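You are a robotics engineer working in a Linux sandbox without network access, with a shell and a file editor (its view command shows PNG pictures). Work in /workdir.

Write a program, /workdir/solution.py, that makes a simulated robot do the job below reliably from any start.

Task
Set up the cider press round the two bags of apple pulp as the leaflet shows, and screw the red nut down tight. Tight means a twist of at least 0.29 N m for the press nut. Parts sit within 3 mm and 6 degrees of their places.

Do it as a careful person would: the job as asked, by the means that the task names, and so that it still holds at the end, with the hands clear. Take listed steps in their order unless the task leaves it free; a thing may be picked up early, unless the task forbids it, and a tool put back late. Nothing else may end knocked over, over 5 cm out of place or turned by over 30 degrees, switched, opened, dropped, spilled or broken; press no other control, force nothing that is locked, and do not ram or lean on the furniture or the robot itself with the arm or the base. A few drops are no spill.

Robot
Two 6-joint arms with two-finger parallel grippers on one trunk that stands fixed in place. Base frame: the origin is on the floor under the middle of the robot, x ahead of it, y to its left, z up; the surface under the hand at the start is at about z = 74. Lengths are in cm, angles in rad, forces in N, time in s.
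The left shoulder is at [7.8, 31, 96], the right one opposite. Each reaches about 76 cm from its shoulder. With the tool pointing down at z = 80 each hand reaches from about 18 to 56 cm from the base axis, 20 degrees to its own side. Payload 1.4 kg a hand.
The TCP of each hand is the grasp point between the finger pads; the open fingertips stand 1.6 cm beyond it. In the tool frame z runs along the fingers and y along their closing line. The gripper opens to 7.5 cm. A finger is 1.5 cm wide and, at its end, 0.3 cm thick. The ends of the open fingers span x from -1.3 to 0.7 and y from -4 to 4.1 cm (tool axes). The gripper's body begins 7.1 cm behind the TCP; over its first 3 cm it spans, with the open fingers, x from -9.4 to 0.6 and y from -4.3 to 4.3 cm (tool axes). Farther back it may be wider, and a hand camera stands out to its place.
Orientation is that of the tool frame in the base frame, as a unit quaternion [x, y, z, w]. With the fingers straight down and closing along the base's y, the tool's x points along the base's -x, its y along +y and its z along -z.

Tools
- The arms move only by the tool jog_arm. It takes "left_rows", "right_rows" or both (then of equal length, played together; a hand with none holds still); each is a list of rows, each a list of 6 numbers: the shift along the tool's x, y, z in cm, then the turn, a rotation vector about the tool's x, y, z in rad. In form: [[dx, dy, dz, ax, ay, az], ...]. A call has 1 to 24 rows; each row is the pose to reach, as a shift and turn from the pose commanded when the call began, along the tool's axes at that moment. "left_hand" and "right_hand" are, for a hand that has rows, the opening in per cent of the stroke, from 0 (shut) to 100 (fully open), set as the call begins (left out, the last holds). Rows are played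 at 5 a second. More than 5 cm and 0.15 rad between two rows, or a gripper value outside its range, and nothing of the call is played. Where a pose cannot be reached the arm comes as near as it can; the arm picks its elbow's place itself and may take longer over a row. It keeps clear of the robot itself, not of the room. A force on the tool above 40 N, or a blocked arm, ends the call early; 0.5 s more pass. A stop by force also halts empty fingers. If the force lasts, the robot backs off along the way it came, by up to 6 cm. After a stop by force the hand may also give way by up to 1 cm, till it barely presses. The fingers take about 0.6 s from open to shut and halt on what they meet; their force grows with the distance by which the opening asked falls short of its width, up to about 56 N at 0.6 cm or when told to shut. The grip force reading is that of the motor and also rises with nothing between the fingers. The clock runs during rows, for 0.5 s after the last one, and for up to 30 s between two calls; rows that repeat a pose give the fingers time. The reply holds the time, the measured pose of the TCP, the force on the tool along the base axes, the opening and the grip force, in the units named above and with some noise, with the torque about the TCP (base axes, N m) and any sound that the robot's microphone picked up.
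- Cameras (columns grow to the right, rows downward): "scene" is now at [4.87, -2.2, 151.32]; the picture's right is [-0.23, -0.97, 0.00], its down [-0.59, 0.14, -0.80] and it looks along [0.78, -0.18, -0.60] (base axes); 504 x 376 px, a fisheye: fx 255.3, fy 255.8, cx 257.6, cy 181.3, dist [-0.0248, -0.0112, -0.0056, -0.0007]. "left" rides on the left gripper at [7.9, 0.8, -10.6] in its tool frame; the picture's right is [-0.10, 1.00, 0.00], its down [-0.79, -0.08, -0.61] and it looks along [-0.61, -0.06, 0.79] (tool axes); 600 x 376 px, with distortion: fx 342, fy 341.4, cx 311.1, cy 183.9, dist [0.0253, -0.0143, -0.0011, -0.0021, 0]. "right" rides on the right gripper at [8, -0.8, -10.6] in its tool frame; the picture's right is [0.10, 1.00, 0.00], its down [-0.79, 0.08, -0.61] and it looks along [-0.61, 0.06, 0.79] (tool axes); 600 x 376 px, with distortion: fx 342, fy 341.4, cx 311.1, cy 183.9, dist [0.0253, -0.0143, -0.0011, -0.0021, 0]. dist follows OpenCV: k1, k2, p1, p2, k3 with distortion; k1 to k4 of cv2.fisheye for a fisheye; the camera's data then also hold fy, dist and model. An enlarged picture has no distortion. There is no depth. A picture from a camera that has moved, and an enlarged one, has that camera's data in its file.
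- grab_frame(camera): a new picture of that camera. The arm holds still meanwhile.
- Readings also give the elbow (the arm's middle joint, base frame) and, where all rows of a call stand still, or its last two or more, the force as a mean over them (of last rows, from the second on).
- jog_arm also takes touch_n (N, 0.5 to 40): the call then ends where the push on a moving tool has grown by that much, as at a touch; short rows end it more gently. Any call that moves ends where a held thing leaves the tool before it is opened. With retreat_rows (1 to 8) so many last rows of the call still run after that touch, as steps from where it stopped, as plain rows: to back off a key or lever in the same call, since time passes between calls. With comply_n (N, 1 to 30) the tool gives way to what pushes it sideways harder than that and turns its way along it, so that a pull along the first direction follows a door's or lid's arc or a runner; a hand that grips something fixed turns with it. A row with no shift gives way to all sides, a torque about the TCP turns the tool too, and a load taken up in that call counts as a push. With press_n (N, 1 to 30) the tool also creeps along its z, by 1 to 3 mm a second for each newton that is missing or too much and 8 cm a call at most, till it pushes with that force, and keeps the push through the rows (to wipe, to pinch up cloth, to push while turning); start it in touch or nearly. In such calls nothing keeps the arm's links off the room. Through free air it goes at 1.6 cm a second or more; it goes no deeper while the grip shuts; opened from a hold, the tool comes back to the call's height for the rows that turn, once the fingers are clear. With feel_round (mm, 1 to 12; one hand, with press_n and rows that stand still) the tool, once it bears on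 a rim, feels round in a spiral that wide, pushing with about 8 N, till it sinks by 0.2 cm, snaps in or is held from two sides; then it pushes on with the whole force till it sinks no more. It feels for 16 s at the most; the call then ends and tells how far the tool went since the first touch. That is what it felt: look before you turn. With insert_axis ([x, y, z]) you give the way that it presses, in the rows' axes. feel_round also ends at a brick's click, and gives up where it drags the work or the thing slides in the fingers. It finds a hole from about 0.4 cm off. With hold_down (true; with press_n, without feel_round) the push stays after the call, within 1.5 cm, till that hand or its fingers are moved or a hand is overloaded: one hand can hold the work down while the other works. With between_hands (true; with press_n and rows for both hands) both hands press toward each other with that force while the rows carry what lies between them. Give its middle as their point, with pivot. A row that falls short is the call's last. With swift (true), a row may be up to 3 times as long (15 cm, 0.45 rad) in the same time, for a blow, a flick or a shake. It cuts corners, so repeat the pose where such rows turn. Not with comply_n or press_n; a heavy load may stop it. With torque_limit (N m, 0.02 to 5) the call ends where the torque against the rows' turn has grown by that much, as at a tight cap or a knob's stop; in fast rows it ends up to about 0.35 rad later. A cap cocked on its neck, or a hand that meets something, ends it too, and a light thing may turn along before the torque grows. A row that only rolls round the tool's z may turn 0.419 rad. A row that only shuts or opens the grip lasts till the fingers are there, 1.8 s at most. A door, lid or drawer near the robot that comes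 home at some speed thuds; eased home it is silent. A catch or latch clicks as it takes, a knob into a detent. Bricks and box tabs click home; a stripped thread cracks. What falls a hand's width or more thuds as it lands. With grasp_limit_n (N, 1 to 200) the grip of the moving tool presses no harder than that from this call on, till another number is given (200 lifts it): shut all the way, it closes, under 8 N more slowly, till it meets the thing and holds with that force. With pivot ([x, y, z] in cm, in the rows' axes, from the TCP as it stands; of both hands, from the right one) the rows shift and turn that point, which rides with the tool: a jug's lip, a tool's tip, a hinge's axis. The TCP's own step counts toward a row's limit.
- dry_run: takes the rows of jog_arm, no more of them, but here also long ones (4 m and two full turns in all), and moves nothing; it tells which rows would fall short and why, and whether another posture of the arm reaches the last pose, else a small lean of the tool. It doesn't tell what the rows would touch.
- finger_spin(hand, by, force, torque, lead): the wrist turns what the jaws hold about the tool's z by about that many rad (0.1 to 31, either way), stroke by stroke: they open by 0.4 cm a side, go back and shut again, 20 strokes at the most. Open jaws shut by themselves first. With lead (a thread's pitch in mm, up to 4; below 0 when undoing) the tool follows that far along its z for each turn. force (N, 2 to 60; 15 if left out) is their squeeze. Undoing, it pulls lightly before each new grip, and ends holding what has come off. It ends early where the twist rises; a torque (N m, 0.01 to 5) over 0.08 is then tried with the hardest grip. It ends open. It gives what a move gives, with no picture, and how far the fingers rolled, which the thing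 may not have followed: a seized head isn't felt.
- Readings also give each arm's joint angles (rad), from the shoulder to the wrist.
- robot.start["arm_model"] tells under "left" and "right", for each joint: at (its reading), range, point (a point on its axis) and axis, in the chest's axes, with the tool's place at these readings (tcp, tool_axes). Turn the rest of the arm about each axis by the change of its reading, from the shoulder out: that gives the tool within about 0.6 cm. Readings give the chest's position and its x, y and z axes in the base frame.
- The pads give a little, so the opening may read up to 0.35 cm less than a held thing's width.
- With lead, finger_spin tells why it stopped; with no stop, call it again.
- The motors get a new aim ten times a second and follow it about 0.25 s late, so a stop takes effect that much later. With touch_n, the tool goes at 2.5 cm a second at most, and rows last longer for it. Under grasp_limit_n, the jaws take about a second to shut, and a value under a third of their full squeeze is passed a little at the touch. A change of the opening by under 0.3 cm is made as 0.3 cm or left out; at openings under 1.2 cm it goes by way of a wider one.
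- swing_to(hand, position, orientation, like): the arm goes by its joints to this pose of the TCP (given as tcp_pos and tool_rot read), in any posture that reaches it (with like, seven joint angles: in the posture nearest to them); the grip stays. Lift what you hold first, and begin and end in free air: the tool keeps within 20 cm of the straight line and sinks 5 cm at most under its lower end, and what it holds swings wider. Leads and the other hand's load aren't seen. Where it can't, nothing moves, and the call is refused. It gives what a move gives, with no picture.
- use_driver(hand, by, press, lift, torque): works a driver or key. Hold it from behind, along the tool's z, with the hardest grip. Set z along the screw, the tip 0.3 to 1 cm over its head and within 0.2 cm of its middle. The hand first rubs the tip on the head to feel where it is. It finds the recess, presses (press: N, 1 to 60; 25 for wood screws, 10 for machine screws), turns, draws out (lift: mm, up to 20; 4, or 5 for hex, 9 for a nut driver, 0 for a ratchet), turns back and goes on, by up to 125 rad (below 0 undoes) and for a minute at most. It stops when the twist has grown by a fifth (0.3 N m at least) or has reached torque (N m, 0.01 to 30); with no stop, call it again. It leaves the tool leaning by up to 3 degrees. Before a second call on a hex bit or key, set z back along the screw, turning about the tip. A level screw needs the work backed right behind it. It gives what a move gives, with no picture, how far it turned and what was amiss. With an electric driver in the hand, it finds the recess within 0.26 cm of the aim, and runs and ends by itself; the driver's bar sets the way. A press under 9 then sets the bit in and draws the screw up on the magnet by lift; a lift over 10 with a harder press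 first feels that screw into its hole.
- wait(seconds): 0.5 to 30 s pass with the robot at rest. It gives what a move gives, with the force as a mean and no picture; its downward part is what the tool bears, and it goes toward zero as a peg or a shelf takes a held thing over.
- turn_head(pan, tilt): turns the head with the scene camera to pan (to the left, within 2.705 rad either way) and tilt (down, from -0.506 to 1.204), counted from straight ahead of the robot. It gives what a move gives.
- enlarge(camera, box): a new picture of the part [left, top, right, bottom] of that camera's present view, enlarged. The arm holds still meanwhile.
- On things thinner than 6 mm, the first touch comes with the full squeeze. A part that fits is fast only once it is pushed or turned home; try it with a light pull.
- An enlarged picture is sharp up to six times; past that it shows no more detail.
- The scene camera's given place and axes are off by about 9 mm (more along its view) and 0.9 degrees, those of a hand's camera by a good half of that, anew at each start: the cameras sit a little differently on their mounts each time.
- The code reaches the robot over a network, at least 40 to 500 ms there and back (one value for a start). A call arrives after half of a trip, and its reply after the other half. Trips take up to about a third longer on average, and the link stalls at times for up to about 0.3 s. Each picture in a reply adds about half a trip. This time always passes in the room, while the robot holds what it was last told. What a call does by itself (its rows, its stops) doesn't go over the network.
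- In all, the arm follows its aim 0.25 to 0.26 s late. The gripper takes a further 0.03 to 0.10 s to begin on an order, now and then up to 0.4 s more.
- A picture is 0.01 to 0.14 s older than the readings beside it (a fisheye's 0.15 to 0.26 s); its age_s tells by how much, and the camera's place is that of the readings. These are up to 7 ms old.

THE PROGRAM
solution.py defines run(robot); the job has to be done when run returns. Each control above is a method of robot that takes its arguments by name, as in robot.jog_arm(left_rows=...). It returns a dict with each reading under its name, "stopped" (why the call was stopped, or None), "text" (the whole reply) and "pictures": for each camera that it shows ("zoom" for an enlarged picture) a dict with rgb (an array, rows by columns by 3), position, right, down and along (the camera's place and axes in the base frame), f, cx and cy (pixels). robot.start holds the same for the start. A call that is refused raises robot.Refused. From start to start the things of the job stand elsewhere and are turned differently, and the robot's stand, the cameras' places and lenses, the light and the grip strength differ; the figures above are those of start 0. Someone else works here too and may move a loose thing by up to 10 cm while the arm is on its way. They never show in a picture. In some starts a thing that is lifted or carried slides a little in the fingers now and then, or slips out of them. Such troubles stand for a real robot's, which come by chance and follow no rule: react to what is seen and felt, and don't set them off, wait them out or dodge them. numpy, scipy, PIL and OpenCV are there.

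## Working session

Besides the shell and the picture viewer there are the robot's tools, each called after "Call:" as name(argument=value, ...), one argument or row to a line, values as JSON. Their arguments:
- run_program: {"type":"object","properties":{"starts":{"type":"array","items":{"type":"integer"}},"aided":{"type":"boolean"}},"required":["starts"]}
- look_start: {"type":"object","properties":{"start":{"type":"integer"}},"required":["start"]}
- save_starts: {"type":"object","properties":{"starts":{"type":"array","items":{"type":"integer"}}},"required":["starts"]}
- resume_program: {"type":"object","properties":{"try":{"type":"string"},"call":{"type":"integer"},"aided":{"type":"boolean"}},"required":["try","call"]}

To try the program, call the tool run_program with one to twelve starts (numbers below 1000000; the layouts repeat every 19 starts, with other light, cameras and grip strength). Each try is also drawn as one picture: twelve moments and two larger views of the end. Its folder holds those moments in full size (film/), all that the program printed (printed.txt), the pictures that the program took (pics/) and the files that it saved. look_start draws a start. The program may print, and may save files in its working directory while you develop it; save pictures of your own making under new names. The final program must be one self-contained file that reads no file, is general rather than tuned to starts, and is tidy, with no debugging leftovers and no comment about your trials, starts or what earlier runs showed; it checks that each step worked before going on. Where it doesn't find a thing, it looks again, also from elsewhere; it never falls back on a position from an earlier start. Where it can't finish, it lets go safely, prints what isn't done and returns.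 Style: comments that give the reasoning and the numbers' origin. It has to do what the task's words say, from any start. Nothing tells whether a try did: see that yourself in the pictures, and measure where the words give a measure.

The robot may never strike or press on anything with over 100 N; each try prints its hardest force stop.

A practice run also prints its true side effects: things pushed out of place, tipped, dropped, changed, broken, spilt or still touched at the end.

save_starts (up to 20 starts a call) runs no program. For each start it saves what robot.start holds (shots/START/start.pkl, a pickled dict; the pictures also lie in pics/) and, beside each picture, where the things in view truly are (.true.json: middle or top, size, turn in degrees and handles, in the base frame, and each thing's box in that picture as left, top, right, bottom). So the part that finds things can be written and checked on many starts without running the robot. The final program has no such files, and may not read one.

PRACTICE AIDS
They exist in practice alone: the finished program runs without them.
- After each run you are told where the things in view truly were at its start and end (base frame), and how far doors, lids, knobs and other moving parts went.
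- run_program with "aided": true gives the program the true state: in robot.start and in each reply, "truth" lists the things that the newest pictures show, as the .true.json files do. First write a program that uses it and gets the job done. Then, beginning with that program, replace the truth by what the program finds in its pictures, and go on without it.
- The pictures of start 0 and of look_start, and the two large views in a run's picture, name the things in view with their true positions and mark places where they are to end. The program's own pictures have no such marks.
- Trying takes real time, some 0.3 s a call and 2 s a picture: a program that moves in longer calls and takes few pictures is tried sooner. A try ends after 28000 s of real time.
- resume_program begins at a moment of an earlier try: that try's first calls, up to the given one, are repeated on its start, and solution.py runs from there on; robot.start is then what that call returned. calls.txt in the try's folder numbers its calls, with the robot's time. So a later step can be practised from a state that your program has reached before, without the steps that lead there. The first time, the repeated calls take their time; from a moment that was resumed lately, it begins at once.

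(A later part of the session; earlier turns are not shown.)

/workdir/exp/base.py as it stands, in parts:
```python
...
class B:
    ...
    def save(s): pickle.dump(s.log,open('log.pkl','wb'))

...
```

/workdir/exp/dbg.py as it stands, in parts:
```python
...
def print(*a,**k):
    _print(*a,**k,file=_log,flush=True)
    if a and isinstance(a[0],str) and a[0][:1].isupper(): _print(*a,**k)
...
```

Call:
run_program(
  starts=[142,146,141,138,133,134,135,136],
  aided=false,
)

```text
start 142: the program ran to its end; ended at 3303 s after 1692 calls; force stops 0; side effects: none; picture: runs/046_start142/film.png
truly, at the start (base frame, cm): press pan middle [46.6, -3.3, 83.8], turned -86.0 degrees; oak stave middle [43.6, 24.2, 78.9], turned -101.0 degrees; oak stave middle [40.5, 24.4, 78.9], turned -91.0 degrees; oak stave middle [52.3, 28.8, 78.9], turned -7.0 degrees; oak stave middle [52.5, 24.3, 78.9], turned -91.0 degrees; oak stave middle [56.2, 21.5, 78.9], turned 104.0 degrees; oak stave middle [34.4, 17.5, 78.9], turned -91.0 degrees; oak stave middle [40.4, 17.4, 78.9], turned -91.0 degrees; oak stave middle [46.4, 17.4, 78.9], turned -91.0 degrees; oak stave middle [52.4, 17.3, 78.9], turned -91.0 degrees; oak stave middle [67.0, 11.3, 78.5], turned 6.0 degrees; basket hoop middle [54.1, -36.3, 75.3], turned -87.0 degrees; pulp bag middle [54.1, 34.3, 77.6], turned -1.0 degrees; half board middle [41.5, -39.6, 76.1], turned -87.0 degrees; press block middle [32.8, -24.7, 75.9], turned -12.0 degrees; pulp bag middle [36.0, 32.1, 77.6], turned 1.0 degrees
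truly, at the end (base frame, cm): press pan middle [46.6, -3.3, 83.8], turned -86.0 degrees; oak stave middle [49.3, -9.8, 81.8], turned -158.0 degrees; oak stave middle [52.7, -7.0, 81.8], turned -122.0 degrees; oak stave middle [45.0, -10.3, 81.8], turned -14.0 degrees; oak stave middle [41.2, -7.9, 81.8], turned -49.0 degrees; oak stave middle [39.5, -3.9, 81.8], turned 94.0 degrees; oak stave middle [43.9, 3.2, 81.8], turned 22.0 degrees; oak stave middle [52.0, 1.2, 81.8], turned -50.0 degrees; oak stave middle [48.3, 3.5, 81.8], turned -14.0 degrees; oak stave middle [40.6, 0.5, 81.8], turned -122.0 degrees; oak stave middle [53.7, -2.8, 81.8], turned -86.0 degrees; basket hoop middle [46.7, -3.4, 85.7], turned -32.0 degrees; pulp bag middle [43.4, -3.6, 80.5], turned 95.0 degrees; half board middle [50.3, -3.1, 85.5], turned -86.0 degrees; press block middle [46.8, -6.0, 86.9], turned -85.0 degrees; pulp bag middle [50.0, -3.2, 80.5], turned -87.0 degrees
The press is set up and the nut is tight.
End calls 1692 real 4802 cpu 603
Mem 579

start 146: the program ran to its end; ended at 2901 s after 1664 calls; force stops 0; side effects: none; picture: runs/046_start146/film.png
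truly, at the start (base frame, cm): press pan middle [51.7, -15.6, 83.8], turned -94.0 degrees; oak stave middle [44.2, 18.3, 78.9], turned -123.0 degrees; oak stave middle [48.6, 17.1, 78.9], turned -55.0 degrees; oak stave middle [51.9, 14.8, 78.9], turned -90.0 degrees; oak stave middle [37.4, 19.1, 78.9], turned -83.0 degrees; oak stave middle [76.8, 1.7, 78.5], turned 57.0 degrees; oak stave middle [39.9, 7.8, 78.9], turned -90.0 degrees; oak stave middle [45.9, 7.8, 78.9], turned -90.0 degrees; oak stave middle [49.7, 7.2, 78.9], turned 106.0 degrees; oak stave middle [57.9, 7.8, 78.9], turned -90.0 degrees; oak stave middle [61.5, 8.7, 78.9], turned 69.0 degrees; basket hoop middle [59.3, -47.5, 75.3], turned -90.0 degrees; pulp bag middle [59.4, 24.8, 77.6], turned 0.0 degrees; half board middle [46.6, -50.2, 76.1], turned -90.0 degrees; press block middle [39.5, -36.0, 75.9], turned 0.0 degrees; pulp bag middle [44.4, 24.7, 77.6], turned 0.0 degrees
truly, at the end (base frame, cm): press pan middle [45.0, -15.2, 83.8], turned -95.0 degrees; oak stave middle [39.6, -10.6, 81.8], turned -132.0 degrees; oak stave middle [42.2, -21.7, 81.8], turned -23.0 degrees; oak stave middle [51.1, -11.6, 81.8], turned -58.0 degrees; oak stave middle [37.9, -14.6, 81.8], turned 85.0 degrees; oak stave middle [52.0, -15.9, 81.8], turned -95.0 degrees; oak stave middle [47.8, -8.7, 81.8], turned 157.0 degrees; oak stave middle [43.4, -8.3, 81.8], turned -167.0 degrees; oak stave middle [46.5, -22.2, 81.8], turned -168.0 degrees; oak stave middle [38.9, -18.9, 81.8], turned -58.0 degrees; basket hoop middle [45.0, -15.2, 85.7], turned -24.0 degrees; pulp bag middle [48.3, -15.5, 80.5], turned -96.0 degrees; half board middle [48.5, -15.4, 85.5], turned -95.0 degrees; press block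 middle [44.8, -17.9, 86.9], turned 85.0 degrees; pulp bag middle [41.6, -15.0, 80.5], turned 84.0 degrees; half board middle [41.4, -14.9, 85.5], turned 85.0 degrees
The press is set up and the nut is tight.
End calls 1664 real 4472 cpu 599
Mem 601

start 141: the program ran to its end; ended at 2771 s after 1306 calls; force stops 0; side effects: none; picture: runs/046_start141/film.png
truly, at the start (base frame, cm): press pan middle [39.7, -0.8, 83.8], turned -90.0 degrees; oak stave middle [24.8, 30.4, 78.9], turned 176.0 degrees; oak stave middle [40.8, 31.0, 78.9], turned 72.0 degrees; oak stave middle [41.9, 41.5, 78.9], turned 8.0 degrees; oak stave middle [34.4, 28.5, 78.9], turned 107.0 degrees; oak stave middle [46.5, 25.2, 78.9], turned -88.0 degrees; oak stave middle [25.2, 20.4, 78.9], turned -91.0 degrees; oak stave middle [31.2, 20.2, 78.9], turned -91.0 degrees; oak stave middle [37.2, 20.1, 78.9], turned -91.0 degrees; oak stave middle [43.2, 19.9, 78.9], turned -91.0 degrees; oak stave middle [62.2, 13.1, 78.5], turned -37.0 degrees; basket hoop middle [44.3, -32.5, 75.3], turned -90.0 degrees; pulp bag middle [51.1, 37.4, 77.6], turned -82.0 degrees; half board middle [31.6, -35.2, 76.1], turned -90.0 degrees; press block middle [24.5, -21.0, 75.9], turned 0.0 degrees; pulp bag middle [28.1, 37.6, 77.6], turned 36.0 degrees
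truly, at the end (base frame, cm): press pan middle [32.1, 5.2, 83.8], turned -92.0 degrees; oak stave middle [26.3, 1.2, 81.8], turned 125.0 degrees; oak stave middle [29.7, -1.5, 81.8], turned -20.0 degrees; oak stave middle [38.0, 9.1, 81.8], turned -56.0 degrees; oak stave middle [34.6, 11.9, 81.8], turned 160.0 degrees; oak stave middle [37.7, 0.8, 81.8], turned -128.0 degrees; oak stave middle [39.2, 4.9, 81.8], turned -92.0 degrees; oak stave middle [30.2, 12.1, 81.8], turned 16.0 degrees; oak stave middle [34.1, -1.6, 81.8], turned 16.0 degrees; oak stave middle [26.5, 9.6, 81.8], turned -128.0 degrees; oak stave middle [25.0, 5.4, 81.8], turned -92.0 degrees; basket hoop middle [32.2, 5.2, 85.7], turned -81.0 degrees; pulp bag middle [28.9, 5.3, 80.5], turned 89.0 degrees; half board middle [28.5, 5.4, 85.5], turned 88.0 degrees; press block middle [32.0, 2.5, 86.9], turned -92.0 degrees; pulp bag middle [35.5, 5.1, 80.5], turned -92.0 degrees
Trouble: the pan has been moved
The press is set up and the nut is tight.
End calls 1306 real 4175 cpu 469
Mem 584

start 138: the program ran to its end; ended at 3648 s after 1811 calls; force stops 0; side effects: none; picture: runs/046_start138/film.png
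truly, at the start (base frame, cm): press pan middle [57.0, -8.4, 83.8], turned 88.0 degrees; oak stave middle [38.6, 19.8, 78.9], turned -98.0 degrees; oak stave middle [42.5, 15.9, 78.9], turned 67.0 degrees; oak stave middle [52.0, 23.0, 78.9], turned 3.0 degrees; oak stave middle [46.9, 35.9, 78.5], turned 177.0 degrees; oak stave middle [67.6, 15.1, 78.9], turned 73.0 degrees; oak stave middle [40.5, 11.0, 78.9], turned -90.0 degrees; oak stave middle [46.5, 11.0, 78.9], turned -90.0 degrees; oak stave middle [52.5, 11.0, 78.9], turned -90.0 degrees; oak stave middle [49.9, 13.8, 78.9], turned 93.0 degrees; oak stave middle [64.5, 11.0, 78.9], turned -90.0 degrees; basket hoop middle [59.3, -42.5, 75.3], turned -90.0 degrees; pulp bag middle [61.8, 27.6, 77.6], turned -53.0 degrees; half board middle [46.6, -45.2, 76.1], turned -90.0 degrees; press block middle [39.5, -31.0, 75.9], turned 0.0 degrees; pulp bag middle [45.0, 28.0, 77.6], turned 0.0 degrees
truly, at the end (base frame, cm): press pan middle [45.8, -9.8, 83.8], turned 84.0 degrees; oak stave middle [47.3, -16.7, 81.8], turned -168.0 degrees; oak stave middle [42.9, -16.2, 81.8], turned -24.0 degrees; oak stave middle [39.7, -13.3, 81.8], turned -60.0 degrees; oak stave middle [38.8, -9.0, 81.8], turned 84.0 degrees; oak stave middle [40.6, -5.0, 81.8], turned 48.0 degrees; oak stave middle [51.1, -14.5, 81.8], turned -132.0 degrees; oak stave middle [52.9, -10.5, 81.8], turned -96.0 degrees; oak stave middle [48.7, -3.3, 81.8], turned -24.0 degrees; oak stave middle [51.9, -6.2, 81.8], turned 120.0 degrees; oak stave middle [44.4, -2.8, 81.8], turned -169.0 degrees; basket hoop middle [45.7, -9.8, 85.7], turned -107.0 degrees; half board middle [49.3, -10.0, 85.5], turned -96.0 degrees; press block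 middle [45.4, -12.5, 86.9], turned -96.0 degrees; pulp bag middle [49.1, -10.2, 80.5], turned -96.0 degrees; half board middle [42.2, -9.3, 85.5], turned 84.0 degrees
Trouble: the block isn't where it was seen
The press is set up and the nut is tight.
End calls 1811 real 5186 cpu 734
Mem 580

start 133: the program ran to its end; ended at 3569 s after 1948 calls; force stops 0; side effects: none; picture: runs/046_start133/film.png
truly, at the start (base frame, cm): press pan middle [51.5, -9.8, 83.8], turned -87.0 degrees; oak stave middle [48.7, 15.8, 78.9], turned -80.0 degrees; oak stave middle [38.9, 22.2, 78.9], turned 156.0 degrees; oak stave middle [50.9, 21.5, 78.9], turned -156.0 degrees; oak stave middle [44.1, 19.5, 78.9], turned 100.0 degrees; oak stave middle [69.3, 1.8, 78.5], turned -50.0 degrees; oak stave middle [40.5, 11.0, 78.9], turned -90.0 degrees; oak stave middle [46.5, 11.0, 78.9], turned -90.0 degrees; oak stave middle [52.5, 11.0, 78.9], turned -90.0 degrees; oak stave middle [58.5, 11.0, 78.9], turned -90.0 degrees; oak stave middle [64.5, 11.0, 78.9], turned -90.0 degrees; basket hoop middle [59.3, -42.5, 75.3], turned -90.0 degrees; pulp bag middle [60.1, 29.7, 77.6], turned 14.0 degrees; half board middle [46.6, -45.2, 76.1], turned -90.0 degrees; press block middle [39.5, -31.0, 75.9], turned 0.0 degrees; pulp bag middle [45.0, 28.0, 77.6], turned 0.0 degrees
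truly, at the end (base frame, cm): press pan middle [45.0, -9.5, 83.8], turned -87.0 degrees; oak stave middle [39.1, -5.6, 81.8], turned -124.0 degrees; oak stave middle [50.5, -5.0, 81.8], turned 129.0 degrees; oak stave middle [42.5, -2.9, 81.8], turned -159.0 degrees; oak stave middle [46.9, -2.7, 81.8], turned 165.0 degrees; oak stave middle [39.5, -14.0, 81.8], turned -51.0 degrees; oak stave middle [52.1, -9.1, 81.8], turned -87.0 degrees; oak stave middle [47.5, -16.2, 81.8], turned -159.0 degrees; oak stave middle [43.1, -16.4, 81.8], turned -15.0 degrees; oak stave middle [37.9, -9.8, 81.8], turned -88.0 degrees; basket hoop middle [44.9, -9.5, 85.7], turned -17.0 degrees; pulp bag middle [48.5, -9.5, 80.5], turned -89.0 degrees; half board middle [48.4, -9.3, 85.5], turned -88.0 degrees; press block middle [44.9, -6.8, 86.9], turned -87.0 degrees; half board middle [41.5, -9.7, 85.5], turned 93.0 degrees; press block middle [45.1, -12.3, 86.9], turned 92.0 degrees
Trouble: the bag isn't where it was seen
The press is set up and the nut is tight.
End calls 1948 real 5100 cpu 730
Mem 588

start 134: the program ran to its end; ended at 3035 s after 1628 calls; force stops 0; side effects: none; picture: runs/046_start134/film.png
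truly, at the start (base frame, cm): press pan middle [47.8, -0.2, 83.8], turned -89.0 degrees; oak stave middle [48.9, 32.0, 78.9], turned -158.0 degrees; oak stave middle [38.1, 27.7, 78.9], turned 122.0 degrees; oak stave middle [44.7, 27.5, 78.9], turned 109.0 degrees; oak stave middle [53.3, 27.2, 78.9], turned -92.0 degrees; oak stave middle [59.3, 26.9, 78.9], turned -92.0 degrees; oak stave middle [35.0, 20.8, 78.9], turned -92.0 degrees; oak stave middle [43.4, 18.5, 78.9], turned -104.0 degrees; oak stave middle [38.7, 22.6, 78.9], turned -133.0 degrees; oak stave middle [53.0, 20.2, 78.9], turned -92.0 degrees; oak stave middle [55.7, 22.1, 78.9], turned 85.0 degrees; basket hoop middle [54.3, -32.5, 75.3], turned -90.0 degrees; pulp bag middle [55.2, 37.1, 77.6], turned -2.0 degrees; half board middle [41.6, -35.2, 76.1], turned -90.0 degrees; press block middle [34.5, -21.0, 75.9], turned 0.0 degrees; pulp bag middle [38.5, 39.7, 77.6], turned -169.0 degrees
truly, at the end (base frame, cm): press pan middle [45.5, -0.2, 83.8], turned -87.0 degrees; oak stave middle [47.4, 6.6, 81.8], turned 165.0 degrees; oak stave middle [51.1, 4.2, 81.8], turned 129.0 degrees; oak stave middle [52.6, 0.1, 81.8], turned 93.0 degrees; oak stave middle [39.6, 3.7, 81.8], turned 57.0 degrees; oak stave middle [38.5, -0.5, 81.8], turned -87.0 degrees; oak stave middle [51.6, -4.0, 81.8], turned -123.0 degrees; oak stave middle [43.0, 6.4, 81.8], turned 20.0 degrees; oak stave middle [48.2, -6.8, 81.8], turned -159.0 degrees; oak stave middle [40.1, -4.7, 81.8], turned -50.0 degrees; oak stave middle [43.8, -7.1, 81.8], turned 165.0 degrees; basket hoop middle [45.6, -0.2, 85.7], turned -96.0 degrees; half board middle [42.0, -0.4, 85.5], turned 93.0 degrees; press block middle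 [45.8, -3.0, 86.9], turned -87.0 degrees; pulp bag middle [48.9, -0.1, 80.5], turned -87.0 degrees; half board middle [49.3, 0.0, 85.5], turned -87.0 degrees
The press is set up and the nut is tight.
End calls 1628 real 4521 cpu 578
Mem 584

start 135: the program ran to its end; ended at 2547 s after 1385 calls; force stops 0; side effects: none; picture: runs/046_start135/film.png
truly, at the start (base frame, cm): press pan middle [38.1, -14.0, 83.8], turned -94.0 degrees; oak stave middle [23.1, 12.0, 78.9], turned 67.0 degrees; oak stave middle [31.5, 13.0, 78.9], turned -90.0 degrees; oak stave middle [37.5, 13.0, 78.9], turned -90.0 degrees; oak stave middle [40.8, 14.5, 78.9], turned -117.0 degrees; oak stave middle [55.4, -3.7, 78.5], turned 66.0 degrees; oak stave middle [25.5, 6.0, 78.9], turned -90.0 degrees; oak stave middle [28.9, 3.6, 78.9], turned 58.0 degrees; oak stave middle [40.7, 3.6, 78.9], turned 81.0 degrees; oak stave middle [43.5, 6.0, 78.9], turned -90.0 degrees; oak stave middle [47.6, 3.7, 78.9], turned 118.0 degrees; basket hoop middle [44.3, -47.5, 75.3], turned -90.0 degrees; pulp bag middle [45.0, 23.0, 77.6], turned 0.0 degrees; half board middle [31.6, -50.2, 76.1], turned -90.0 degrees; press block middle [24.5, -36.0, 75.9], turned 0.0 degrees; pulp bag middle [31.4, 23.1, 77.6], turned -55.0 degrees
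truly, at the end (base frame, cm): press pan middle [38.2, -14.0, 83.8], turned -94.0 degrees; oak stave middle [36.4, -7.1, 81.8], turned 14.0 degrees; oak stave middle [40.8, -7.4, 81.8], turned 158.0 degrees; oak stave middle [32.2, -17.8, 81.8], turned -58.0 degrees; oak stave middle [35.5, -20.6, 81.8], turned 158.0 degrees; oak stave middle [32.8, -9.4, 81.8], turned 50.0 degrees; oak stave middle [45.2, -14.4, 81.8], turned -94.0 degrees; oak stave middle [44.2, -10.2, 81.8], turned 122.0 degrees; oak stave middle [43.6, -18.5, 81.8], turned 50.0 degrees; oak stave middle [39.9, -20.9, 81.8], turned -166.0 degrees; oak stave middle [31.1, -13.5, 81.8], turned 86.0 degrees; basket hoop middle [38.2, -14.0, 85.7], turned -83.0 degrees; pulp bag middle [41.6, -14.2, 80.6], turned -94.0 degrees; half board middle [41.6, -14.2, 85.5], turned -94.0 degrees; press block middle [37.9, -16.8, 86.9], turned 87.0 degrees; pulp bag middle [34.9, -13.8, 80.5], turned 86.0 degrees
The press is set up and the nut is tight.
End calls 1385 real 4052 cpu 477
Mem 566

start 136: the program ran to its end; ended at 3307 s after 1857 calls; force stops 0; side effects: none; picture: runs/046_start136/film.png
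truly, at the start (base frame, cm): press pan middle [56.7, 0.0, 83.8], turned -94.0 degrees; oak stave middle [44.4, 25.4, 78.9], turned -15.0 degrees; oak stave middle [40.6, 37.7, 78.9], turned 47.0 degrees; oak stave middle [38.1, 30.6, 78.9], turned 68.0 degrees; oak stave middle [58.5, 28.0, 78.9], turned -90.0 degrees; oak stave middle [64.5, 28.0, 78.9], turned -90.0 degrees; oak stave middle [43.5, 20.2, 78.9], turned -91.0 degrees; oak stave middle [46.5, 21.0, 78.9], turned -90.0 degrees; oak stave middle [54.8, 20.8, 78.9], turned 110.0 degrees; oak stave middle [49.5, 19.5, 78.9], turned -70.0 degrees; oak stave middle [71.0, 15.3, 78.5], turned -177.0 degrees; basket hoop middle [59.3, -32.5, 75.3], turned -90.0 degrees; pulp bag middle [61.5, 34.3, 77.6], turned 174.0 degrees; half board middle [46.6, -35.2, 76.1], turned -90.0 degrees; press block middle [39.5, -21.0, 75.9], turned 0.0 degrees; pulp bag middle [51.3, 41.7, 77.6], turned -5.0 degrees
truly, at the end (base frame, cm): press pan middle [47.0, 0.1, 83.8], turned -96.0 degrees; oak stave middle [45.6, 7.0, 81.8], turned 12.0 degrees; oak stave middle [53.1, 3.7, 81.8], turned -60.0 degrees; oak stave middle [54.0, -0.6, 81.8], turned -96.0 degrees; oak stave middle [40.9, -3.3, 81.8], turned -60.0 degrees; oak stave middle [39.9, 0.9, 81.8], turned 84.0 degrees; oak stave middle [48.5, -6.8, 81.8], turned 12.0 degrees; oak stave middle [52.3, -4.5, 81.8], turned -132.0 degrees; oak stave middle [49.9, 6.6, 81.8], turned 155.0 degrees; oak stave middle [41.7, 4.9, 81.8], turned -132.0 degrees; oak stave middle [44.1, -6.3, 81.8], turned 156.0 degrees; basket hoop middle [47.0, 0.0, 85.7], turned -27.0 degrees; pulp bag middle [43.7, 0.4, 80.5], turned 85.0 degrees; half board middle [43.4,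 0.5, 85.5], turned 84.0 degrees; press block middle [47.3, 2.9, 86.9], turned -96.0 degrees; pulp bag middle [50.4, -0.2, 80.5], turned -96.0 degrees
The press is set up and the nut is tight.
End calls 1857 real 4982 cpu 726
Mem 596
```

```bash
cd /workdir && ls runs | grep 046 && for r in runs/046_*; do echo "== $r"; grep "^stroke" $r/log.txt | tail -2 | cut -c1-100; grep -c "^stroke" $r/log.txt; grep "  review" $r/log.txt | cut -c1-200; grep "Trouble\|Crash\|!! call.*\(stopped\|thud\|sound\|heard\)" $r/log.txt | grep -v "torque grew" | cut -c1-220; done
```

```text
046_start133
046_start134
046_start135
046_start136
046_start138
046_start141
046_start142
046_start146
== runs/046_start133
stroke 2.43 False [ 0.09 -0.01 19.  ]
stroke 0.25 True [ 0.03 -0.17 19.1 ]
19
  review bag [array([ 0.19,  0.14, -0.05]), array([-0.21,  0.07,  0.02])]
  review bag [array([0.14, 0.03, 0.  ]), array([ 0.2 ,  0.14, -0.04])]
  review bag [array([0.16, 0.03, 0.  ]), array([-0.09, -0.08, -0.09])]
  review hoop [array([-0.03, -0.08, -0.01])]
  review half board [array([-0.11, -0.11, -0.02]), array([ 0.02, -0.05, -0.01])]
  review block [array([-0.06,  0.01,  0.01]), array([-0.03, -0.04,  0.04])]
Trouble: the bag isn't where it was seen
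== runs/046_start134
stroke 1.96 True [ 0.05  0.07 19.02]
stroke 0.02 True [-0.05 -0.14 19.13]
19
  review bag [array([ 0.04,  0.18, -0.08]), array([ 0.07, -0.04, -0.04])]
  review bag [array([ 0.11, -0.05, -0.01]), array([ 0.04, -0.04, -0.04])]
  review hoop [array([-0.07,  0.03,  0.  ])]
  review half board [array([-0.04,  0.17,  0.08]), array([ 0.08, -0.07, -0.01])]
  review block [array([-0.03,  0.11,  0.02]), array([0.02, 0.04, 0.02])]
== runs/046_start135
stroke 0.90 True [ 0.09 -0.   19.13]
stroke 0.01 True [ 0.08 -0.09 19.23]
18
  review bag [array([ 0.1 ,  0.03, -0.07]), array([-0.02, -0.14, -0.06])]
  review hoop [array([-0.01,  0.01, -0.01])]
  review half board [array([-0.02, -0.04,  0.01]), array([0.01, 0.11, 0.02])]
  review block [array([-0.  ,  0.02,  0.04]), array([-0.04, -0.04,  0.04])]
== runs/046_start136
stroke 0.33 True [ 0.07 -0.1  19.02]
stroke 0.02 True [-0.01 -0.18 19.08]
21
  review bag [array([-0.03,  0.02, -0.11]), array([-0.12,  0.  , -0.05])]
  review hoop [array([ 0.06,  0.08, -0.04])]
  review half board [array([-0.03, -0.13,  0.05]), array([-0.04,  0.  , -0.01])]
  review block [array([-0.06, -0.01,  0.  ]), array([ 0.04, -0.01, -0.  ])]
== runs/046_start138
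stroke 1.92 True [-0.18  0.03 19.09]
stroke 0.02 True [ 0.02  0.13 19.06]
20
  review bag [array([ 0.02,  0.  , -0.08]), array([ 0.04,  0.19, -0.07])]
  review bag [array([ 0.05,  0.02, -0.08]), array([ 0.19,  0.07, -0.02])]
  review bag [array([ 0.15,  0.01, -0.08]), array([ 0.11, -0.03, -0.03])]
  review hoop [array([-0.03,  0.04, -0.01])]
  review half board [array([ 0.06, -0.03, -0.02]), array([-0.14,  0.03, -0.05])]
  review block [array([ 0.07, -0.07, -0.01]), array([-0.04,  0.02,  0.01])]
Trouble: the block isn't where it was seen
== runs/046_start141
stroke 2.76 True [ 0.16 -0.13 19.17]
stroke 0.01 True [ 0.2  -0.09 19.21]
14
  review bag [array([-0.04,  0.04, -0.05]), array([ 0.01, -0.13, -0.04])]
  review hoop [array([0.07, 0.09, 0.05])]
  review half board [array([-0.04, -0.04,  0.06]), array([ 0.08, -0.03,  0.02])]
  review block [array([-0.01, -0.04,  0.06]), array([-0.09,  0.03,  0.11])]
Trouble: the pan has been moved
== runs/046_start142
stroke 0.39 True [ 0.11 -0.18 19.06]
stroke 0.03 True [ 0.07 -0.18 19.13]
20
  review bag [array([ 0.14,  0.02, -0.07]), array([-0.14, -0.11, -0.03])]
  review bag [array([ 0.14,  0.02, -0.07]), array([ 0.16, -0.05,  0.03])]
  review bag [array([ 0.11,  0.03, -0.07]), array([-0.32,  0.06, -0.02])]
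  review bag [array([ 0.12,  0.03, -0.07]), array([-0.13, -0.2 , -0.07])]
  review hoop [array([0.07, 0.08, 0.03])]
  review half board [array([0.08, 0.19, 0.08]), array([-0.06,  0.01, -0.  ])]
  review block [array([-0.09,  0.07,  0.04]), array([ 0.02, -0.1 ,  0.03])]
== runs/046_start146
stroke 1.15 True [ 0.19  0.03 19.14]
stroke 0.02 True [ 0.23  0.03 19.16]
20
  review bag [array([ 0.16,  0.27, -0.06]), array([-0.09,  0.08, -0.05])]
  review bag [array([0.18, 0.03, 0.  ]), array([-0.11,  0.09, -0.05])]
  review bag [array([ 0.07, -0.04, -0.03]), array([-0.07,  0.1 , -0.05])]
  review hoop [array([-0.06, -0.01,  0.02])]
  review half board [array([-0.06, -0.04,  0.  ]), array([ 0.03,  0.  , -0.04])]
  review block [array([-0.14,  0.02,  0.02]), array([ 0.  , -0.04,  0.02])]
```

```bash
cd /workdir && cat > exp/ends.py <<'E'
import sys,glob
from PIL import Image
fs=sorted(glob.glob('runs/%s_*/film.png'%sys.argv[1])); ims=[Image.open(f).crop((300,640,500,860)).resize((400,440),Image.LANCZOS) for f in fs]
M=Image.new('RGB',(1600,440*((len(ims)+3)//4)))
for k,i in enumerate(ims): M.paste(i,(400*(k%4),440*(k//4)))
M.save('pics/ends.png'); print(fs)
E
ls runs/046_start142/film runs/046_start142/pics | head -30; ls runs/046_start142/pics | tail -5
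```

```text
runs/046_start142/film:
00_0s.png
01_83s.png
02_181s.png
03_309s.png
04_498s.png
05_774s.png
06_1178s.png
07_1450s.png
08_1793s.png
09_2205s.png
10_2715s.png
11_3303s.png

runs/046_start142/pics:
000_left.json
000_left.png
000_right.json
000_right.png
000_scene.json
000_scene.png
007_zoom.json
007_zoom.png
008_zoom.json
008_zoom.png
009_zoom.json
009_zoom.png
010_zoom.json
010_zoom.png
011_zoom.json
993_zoom.png
994_zoom.json
994_zoom.png
998_right.json
998_right.png
```

```bash
cd /workdir && python3 - <<'E'
import glob
from PIL import Image, ImageDraw
fs=sorted(glob.glob('runs/046_*'))
M=Image.new('RGB',(1600,800))
for k,r in enumerate(fs):
    f=sorted(glob.glob(r+'/film/*.png'))[-1]; im=Image.open(f).convert('RGB'); w,h=im.size
    im=im.crop((int(w*.5-h*.4),int(h*.1),int(w*.5+h*.4),int(h*.9))).resize((400,400),Image.LANCZOS); ImageDraw.Draw(im).text((5,5),r[5:],fill='yellow')
    M.paste(im,(400*(k%4),400*(k//4)))
M.save('pics/ends.png')
E
grep -n "#" solution.py | sed -n 1,400p | awk -F'#' '{print $2}' | grep -i "run\b\|start\b\|trial\|earlier\|try \|tried\|showed" | head -20
```

```text
 the leanings are tried coarsely, so the right one may be far down the list
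 The arms. Link lengths and joint ranges are those of robot.start["arm_model"];
 whether that pose is only guessed, as at the start and after a stop
 one stream for all plans, so that a second try goes another way
 If it doesn't go in, it is tried a little nearer and farther, as the hand's camera judges that least well.
 The limit counts from the start of each call; a twist that builds up over several is caught here.
 a part that isn't known would be run into
```

View /workdir/pics/ends.png

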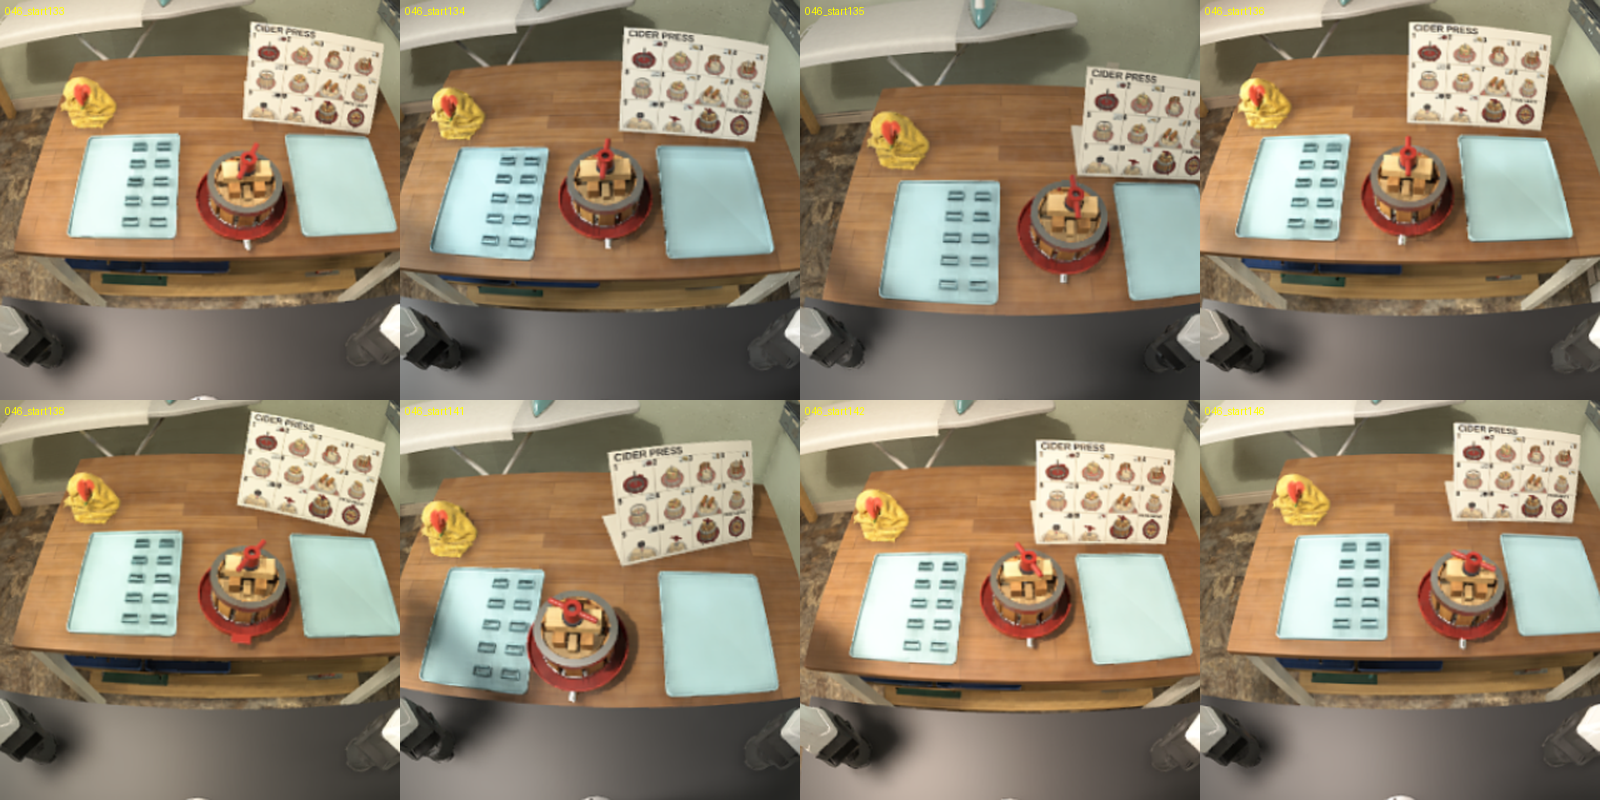

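```bash
cd /workdir && awk '/fill stave/{exit} /fill bag/{p=1} p' runs/046_start142/log.txt | grep -v "^     " | cut -c1-200 | tail -75
```

```text
  L15 c93 t254 r 0.95 0.89 hand [-0.2  -0.01  0.   -0.23 -0.11 -0.19] bag [-0.   -0.13  0.01 -0.44 -0.51  0.18] [0.03 0.03 0.05]
  L16 c97 t260 r 0.91 0.80 hand [ 0.16 -0.08  0.08  0.15  0.01 -0.07] bag [-0.01 -0.    0.01 -0.24  0.03  0.01] [0.03 0.03 0.04]
   lower -> 0.42 (end 0.47 entry -inf) [ 0.04  0.02 -0.42 -0.21  0.69  0.01] [ 0.5 -0.2 -2.5]
  L17 c115 t282 r 0.94 0.79 hand [-0.01  0.06 -0.04 -0.03  0.01 -0.07] bag [-0.01 -0.01  0.02 -0.09  0.17  0.21] [0.03 0.02 0.04]
  L18 c123 t294 r 0.97 0.86 hand [ 0.12  0.01  0.04  0.16  0.14 -0.05] bag [ 0.1   0.13 -0.06 -0.29 -0.17  0.1 ] [0.03 0.03 0.05]
   rests [ 0.1   0.13 -0.06 -0.29 -0.17  0.1 ]
  placed bag 0.17 cm 0.4 deg
plan bag right 3.9 3.9 False [50.43 -4.2  80.52] -> [50.29 -4.11 80.58] True
  L19 c129 t316 r 0.98 0.88 hand [ 0.04  0.03 -0.01  0.02  0.13 -0.1 ] bag [ 0.   -0.01 -0.    0.01  0.01  0.03] [0.05 0.03 0.06]
  L20 c131 t320 r 0.98 0.81 hand [-0.15  0.08 -0.07  0.02 -0.1   0.07] bag [-0.02 -0.01 -0.    0.01  0.02  0.23] [0.04 0.03 0.05]
   gripped 4.49 of 4.30 lean 24 [-0.02  0.    0.03  0.   -0.29  0.  ]
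  L21 c142 t333 r 0.98 0.76 hand [-0.06  0.03  0.01 -0.08  0.08  0.02] bag [-0.07 -0.09  0.04  0.11  0.74 -0.14] [0.03 0.04 0.06]
  L22 c153 t350 r 1.00 0.87 hand [ 0.16 -0.01  0.09  0.17  0.02 -0.07] bag [ 0.02 -0.21 -0.03 -0.25 -0.22 -0.16] [0.03 0.03 0.04]
   rests [ 0.02 -0.21 -0.03 -0.24 -0.22 -0.16]
  placed bag 0.21 cm 0.4 deg
plan bag right 3.9 3.9 False [50.08 -4.15 80.55] -> [50.29 -4.11 80.58] True
  L23 c158 t372 r 0.96 0.88 hand [-0.07  0.07 -0.05  0.05 -0.14  0.09] bag [-0.04  0.02 -0.    0.02 -0.01  0.04] [0.05 0.03 0.05]
  L24 c160 t376 r 1.00 0.81 hand [-0.03  0.04 -0.02  0.02  0.01  0.02] bag [-0.    0.   -0.01  0.05  0.02  0.14] [0.04 0.03 0.05]
   gripped 4.49 of 4.30 lean 24 [-0.07  0.    0.1   0.   -0.4   0.  ]
  L25 c173 t391 r 0.98 0.77 hand [-0.04 -0.03  0.05 -0.02  0.06 -0.04] bag [-0.09 -0.1   0.11 -0.18  0.89  0.24] [0.04 0.02 0.04]
  L26 c182 t405 r 1.00 0.89 hand [-0.07  0.06  0.02  0.05 -0.03  0.12] bag [ 0.13 -0.   -0.07 -0.16 -0.08 -1.25] [0.03 0.03 0.05]
   rests [ 0.13 -0.   -0.07 -0.16 -0.08 -1.24]
  placed bag 0.13 cm 1.3 deg
== state 182 fill bag real 949 cpu 202
plan bag left 9.4 3.8 False [54.95 33.25 77.65] -> [ 30.73 -12.88  77.25] False
  L27 c200 t454 l 0.80 0.86 hand [-0.05 -0.01  0.02  0.07 -0.02 -0.1 ] bag [-0.   -0.    0.02  0.01  0.01  0.39] [0.14 0.1  0.13]
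  L28 c203 t459 l 0.98 0.73 hand [ 0.01 -0.06  0.02  0.02  0.01  0.01] bag [-0.03  0.05 -0.01  0.05  0.05 -0.17] [0.1  0.08 0.09]
   gripped 4.51 of 4.30 lean 12 [0.04 0.   0.09 0.   0.31 0.  ]
  L29 c215 t486 l 0.98 0.87 hand [ 0.08  0.1   0.02  0.02  0.09 -0.13] bag [ 0.05 -0.07 -0.06  0.28  0.1  -0.32] [0.05 0.02 0.05]
  L30 c218 t490 l 0.99 0.84 hand [ 0.09 -0.22  0.19  0.19  0.25  0.09] bag [ 0.02 -0.02 -0.03 -0.24  0.31 -0.13] [0.04 0.02 0.05]
   lower -> -0.07 (end -0.70 entry -inf) [-0.04  0.11  0.08  0.71  0.35  0.02] [ 1. -2.  1.]
  L31 c238 t518 l 1.00 0.90 hand [-0.17 -0.04 -0.07  0.06 -0.04  0.18] bag [ 0.1   0.05  0.04  0.21  0.27 -0.03] [0.04 0.04 0.09]
   rests [ 0.1   0.05  0.04  0.21  0.27 -0.03]
  placed bag 0.11 cm 0.3 deg
plan bag right 4.2 4.2 False [ 30.78 -12.98  77.29] -> [43.5  -4.52 80.58] True
  L32 c246 t550 r 1.00 0.89 hand [-0.13 -0.01 -0.02  0.14 -0.14  0.02] bag [ 0.14  0.05  0.01  0.04 -0.02 -0.02] [0.08 0.06 0.08]
  L33 c248 t553 r 0.98 0.84 hand [-0.04  0.02  0.02  0.02  0.03 -0.1 ] bag [ 0.01 -0.01  0.    0.01 -0.07 -0.28] [0.06 0.05 0.07]
   gripped 4.68 of 4.60 lean 11 [ 0.05  0.   -0.01  0.    0.54  0.  ]
  L34 c264 t584 r 0.47 0.83 hand [-0.1  -0.01  0.02  0.08 -0.18 -0.09] bag [-0.27  0.36 -0.58  1.74  8.4   1.92] [0.07 0.05 0.09]
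   choose bag 25 [42.01 -4.87 84.19] tilt 1 -> [41.97 -5.18 82.39] tilt 5
  L35 c264 t584 r 0.98 0.84 hand [-0.01  0.02 -0.01  0.08  0.03  0.  ] bag [-0.05 -0.02 -0.04 -0.12 -0.27  0.12] [0.03 0.03 0.06]
  L36 c268 t592 r 0.98 0.83 hand [ 0.11 -0.03  0.    0.11  0.03 -0.08] bag [-0.01  0.01 -0.03  0.17 -0.38  0.16] [0.03 0.03 0.05]
   lower -> 0.28 (end 0.47 entry -inf) [ 0.1   0.06 -0.28  0.33 -0.17  0.1 ] [-0.1 -0.2 -3.1]
  L37 c284 t611 r 0.98 0.78 hand [-0.01  0.03 -0.01  0.08 -0.06  0.03] bag [-0.1  -0.   -0.1   0.26  1.3  -0.1 ] [0.03 0.03 0.05]
  L38 c291 t622 r 1.00 0.89 hand [ 0.07 -0.    0.03  0.01  0.14 -0.08] bag [ 0.05 -0.12 -0.03 -0.15 -0.35  0.09] [0.03 0.03 0.06]
   rests [ 0.05 -0.12 -0.03 -0.15 -0.34  0.09]
  placed bag 0.13 cm 0.4 deg
  review bag [array([ 0.14,  0.02, -0.07]), array([-0.14, -0.11, -0.03])]
plan bag right 6.3 6.3 False [43.61 -4.65 80.55] -> [43.5  -4.52 80.58] True
  L39 c299 t649 r 0.98 0.86 hand [-0.05  0.08 -0.03  0.    0.12 -0.03] bag [ 0.11 -0.   -0.01 -0.02 -0.05  0.32] [0.07 0.04 0.06]
  L40 c301 t653 r 1.00 0.86 hand [-0.03  0.01  0.02 -0.05  0.04  0.08] bag [ 0.03  0.01  0.    0.04 -0.11 -0.19] [0.05 0.04 0.06]
   gripped 4.15 of 3.95 lean 1 [-0.08  0.    0.    0.   -0.19  0.  ]
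  L41 c309 t662 r 1.00 0.81 hand [ 0.02 -0.02  0.03  0.01 -0.04 -0.04] bag [ 0.15 -0.12  0.09 -1.1  -0.34  0.12] [0.03 0.03 0.05]
  L42 c317 t674 r 1.00 0.87 hand [ 0.13  0.05 -0.04 -0.21  0.01 -0.03] bag [ 0.13 -0.05  0.03 -0.28 -0.08 -0.43] [0.04 0.03 0.06]
   rests [ 0.13 -0.05  0.03 -0.28 -0.08 -0.42]
  placed bag 0.14 cm 0.5 deg
  review bag [array([ 0.14,  0.02, -0.07]), array([ 0.16, -0.05,  0.03])]
plan bag right 6.1 6.1 False [43.54 -4.35 80.61] -> [43.5  -4.52 80.58] True
  L43 c324 t702 r 1.00 0.86 hand [-0.03  0.05 -0.03  0.08  0.09 -0.02] bag [-0.11 -0.02 -0.01 -0.06 -0.06  0.15] [0.07 0.04 0.06]
  L44 c326 t705 r 1.00 0.86 hand [ 0.04 -0.03 -0.02 -0.05  0.06  0.04] bag [ 0.    0.   -0.01  0.01 -0.05 -0.01] [0.05 0.03 0.05]
   gripped 4.15 of 3.95 lean 1 [ 0.04  0.    0.04  0.   -0.17  0.  ]
  L45 c337 t719 r 1.00 0.81 hand [ 0.09 -0.03  0.06 -0.03  0.04 -0.1 ] bag [ 0.07 -0.11  0.15 -0.63 -0.44 -0.17] [0.03 0.03 0.05]
  L46 c348 t735 r 1.00 0.85 hand [-0.    0.05 -0.02  0.04  0.01  0.  ] bag [-0.18  0.06 -0.02  0.5  -0.22  0.18] [0.04 0.03 0.06]
   rests [-0.18  0.06 -0.02  0.5  -0.22  0.18]
  placed bag 0.19 cm 0.6 deg
  review bag [array([ 0.11,  0.03, -0.07]), array([-0.32,  0.06, -0.02])]
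plan bag right 5.9 5.9 False [43.45 -4.84 80.56] -> [43.5  -4.52 80.58] True
  L47 c355 t760 r 1.00 0.86 hand [-0.11  0.05 -0.02  0.05 -0.05  0.09] bag [ 0.1   0.03  0.01  0.09 -0.    0.46] [0.06 0.04 0.06]
  L48 c357 t763 r 1.00 0.83 hand [-0.01  0.06 -0.03  0.    0.03  0.05] bag [ 0.   -0.02  0.    0.06 -0.04 -0.24] [0.05 0.04 0.06]
   gripped 4.15 of 3.95 lean 12 [-0.02  0.    0.18  0.    0.13  0.  ]
  L49 c369 t778 r 1.00 0.84 hand [-0.04  0.    0.03  0.21 -0.12  0.06] bag [ 0.04 -0.05 -0.01  1.2   0.57 -0.69] [0.04 0.03 0.06]
  L50 c379 t793 r 1.00 0.85 hand [ 0.1  -0.05  0.04  0.07  0.14 -0.11] bag [-0.05 -0.18 -0.07  0.95 -0.01  0.36] [0.04 0.03 0.06]
   rests [-0.05 -0.18 -0.07  0.95 -0.01  0.36]
  placed bag 0.19 cm 1.0 deg
  review bag [array([ 0.12,  0.03, -0.07]), array([-0.13, -0.2 , -0.07])]
```

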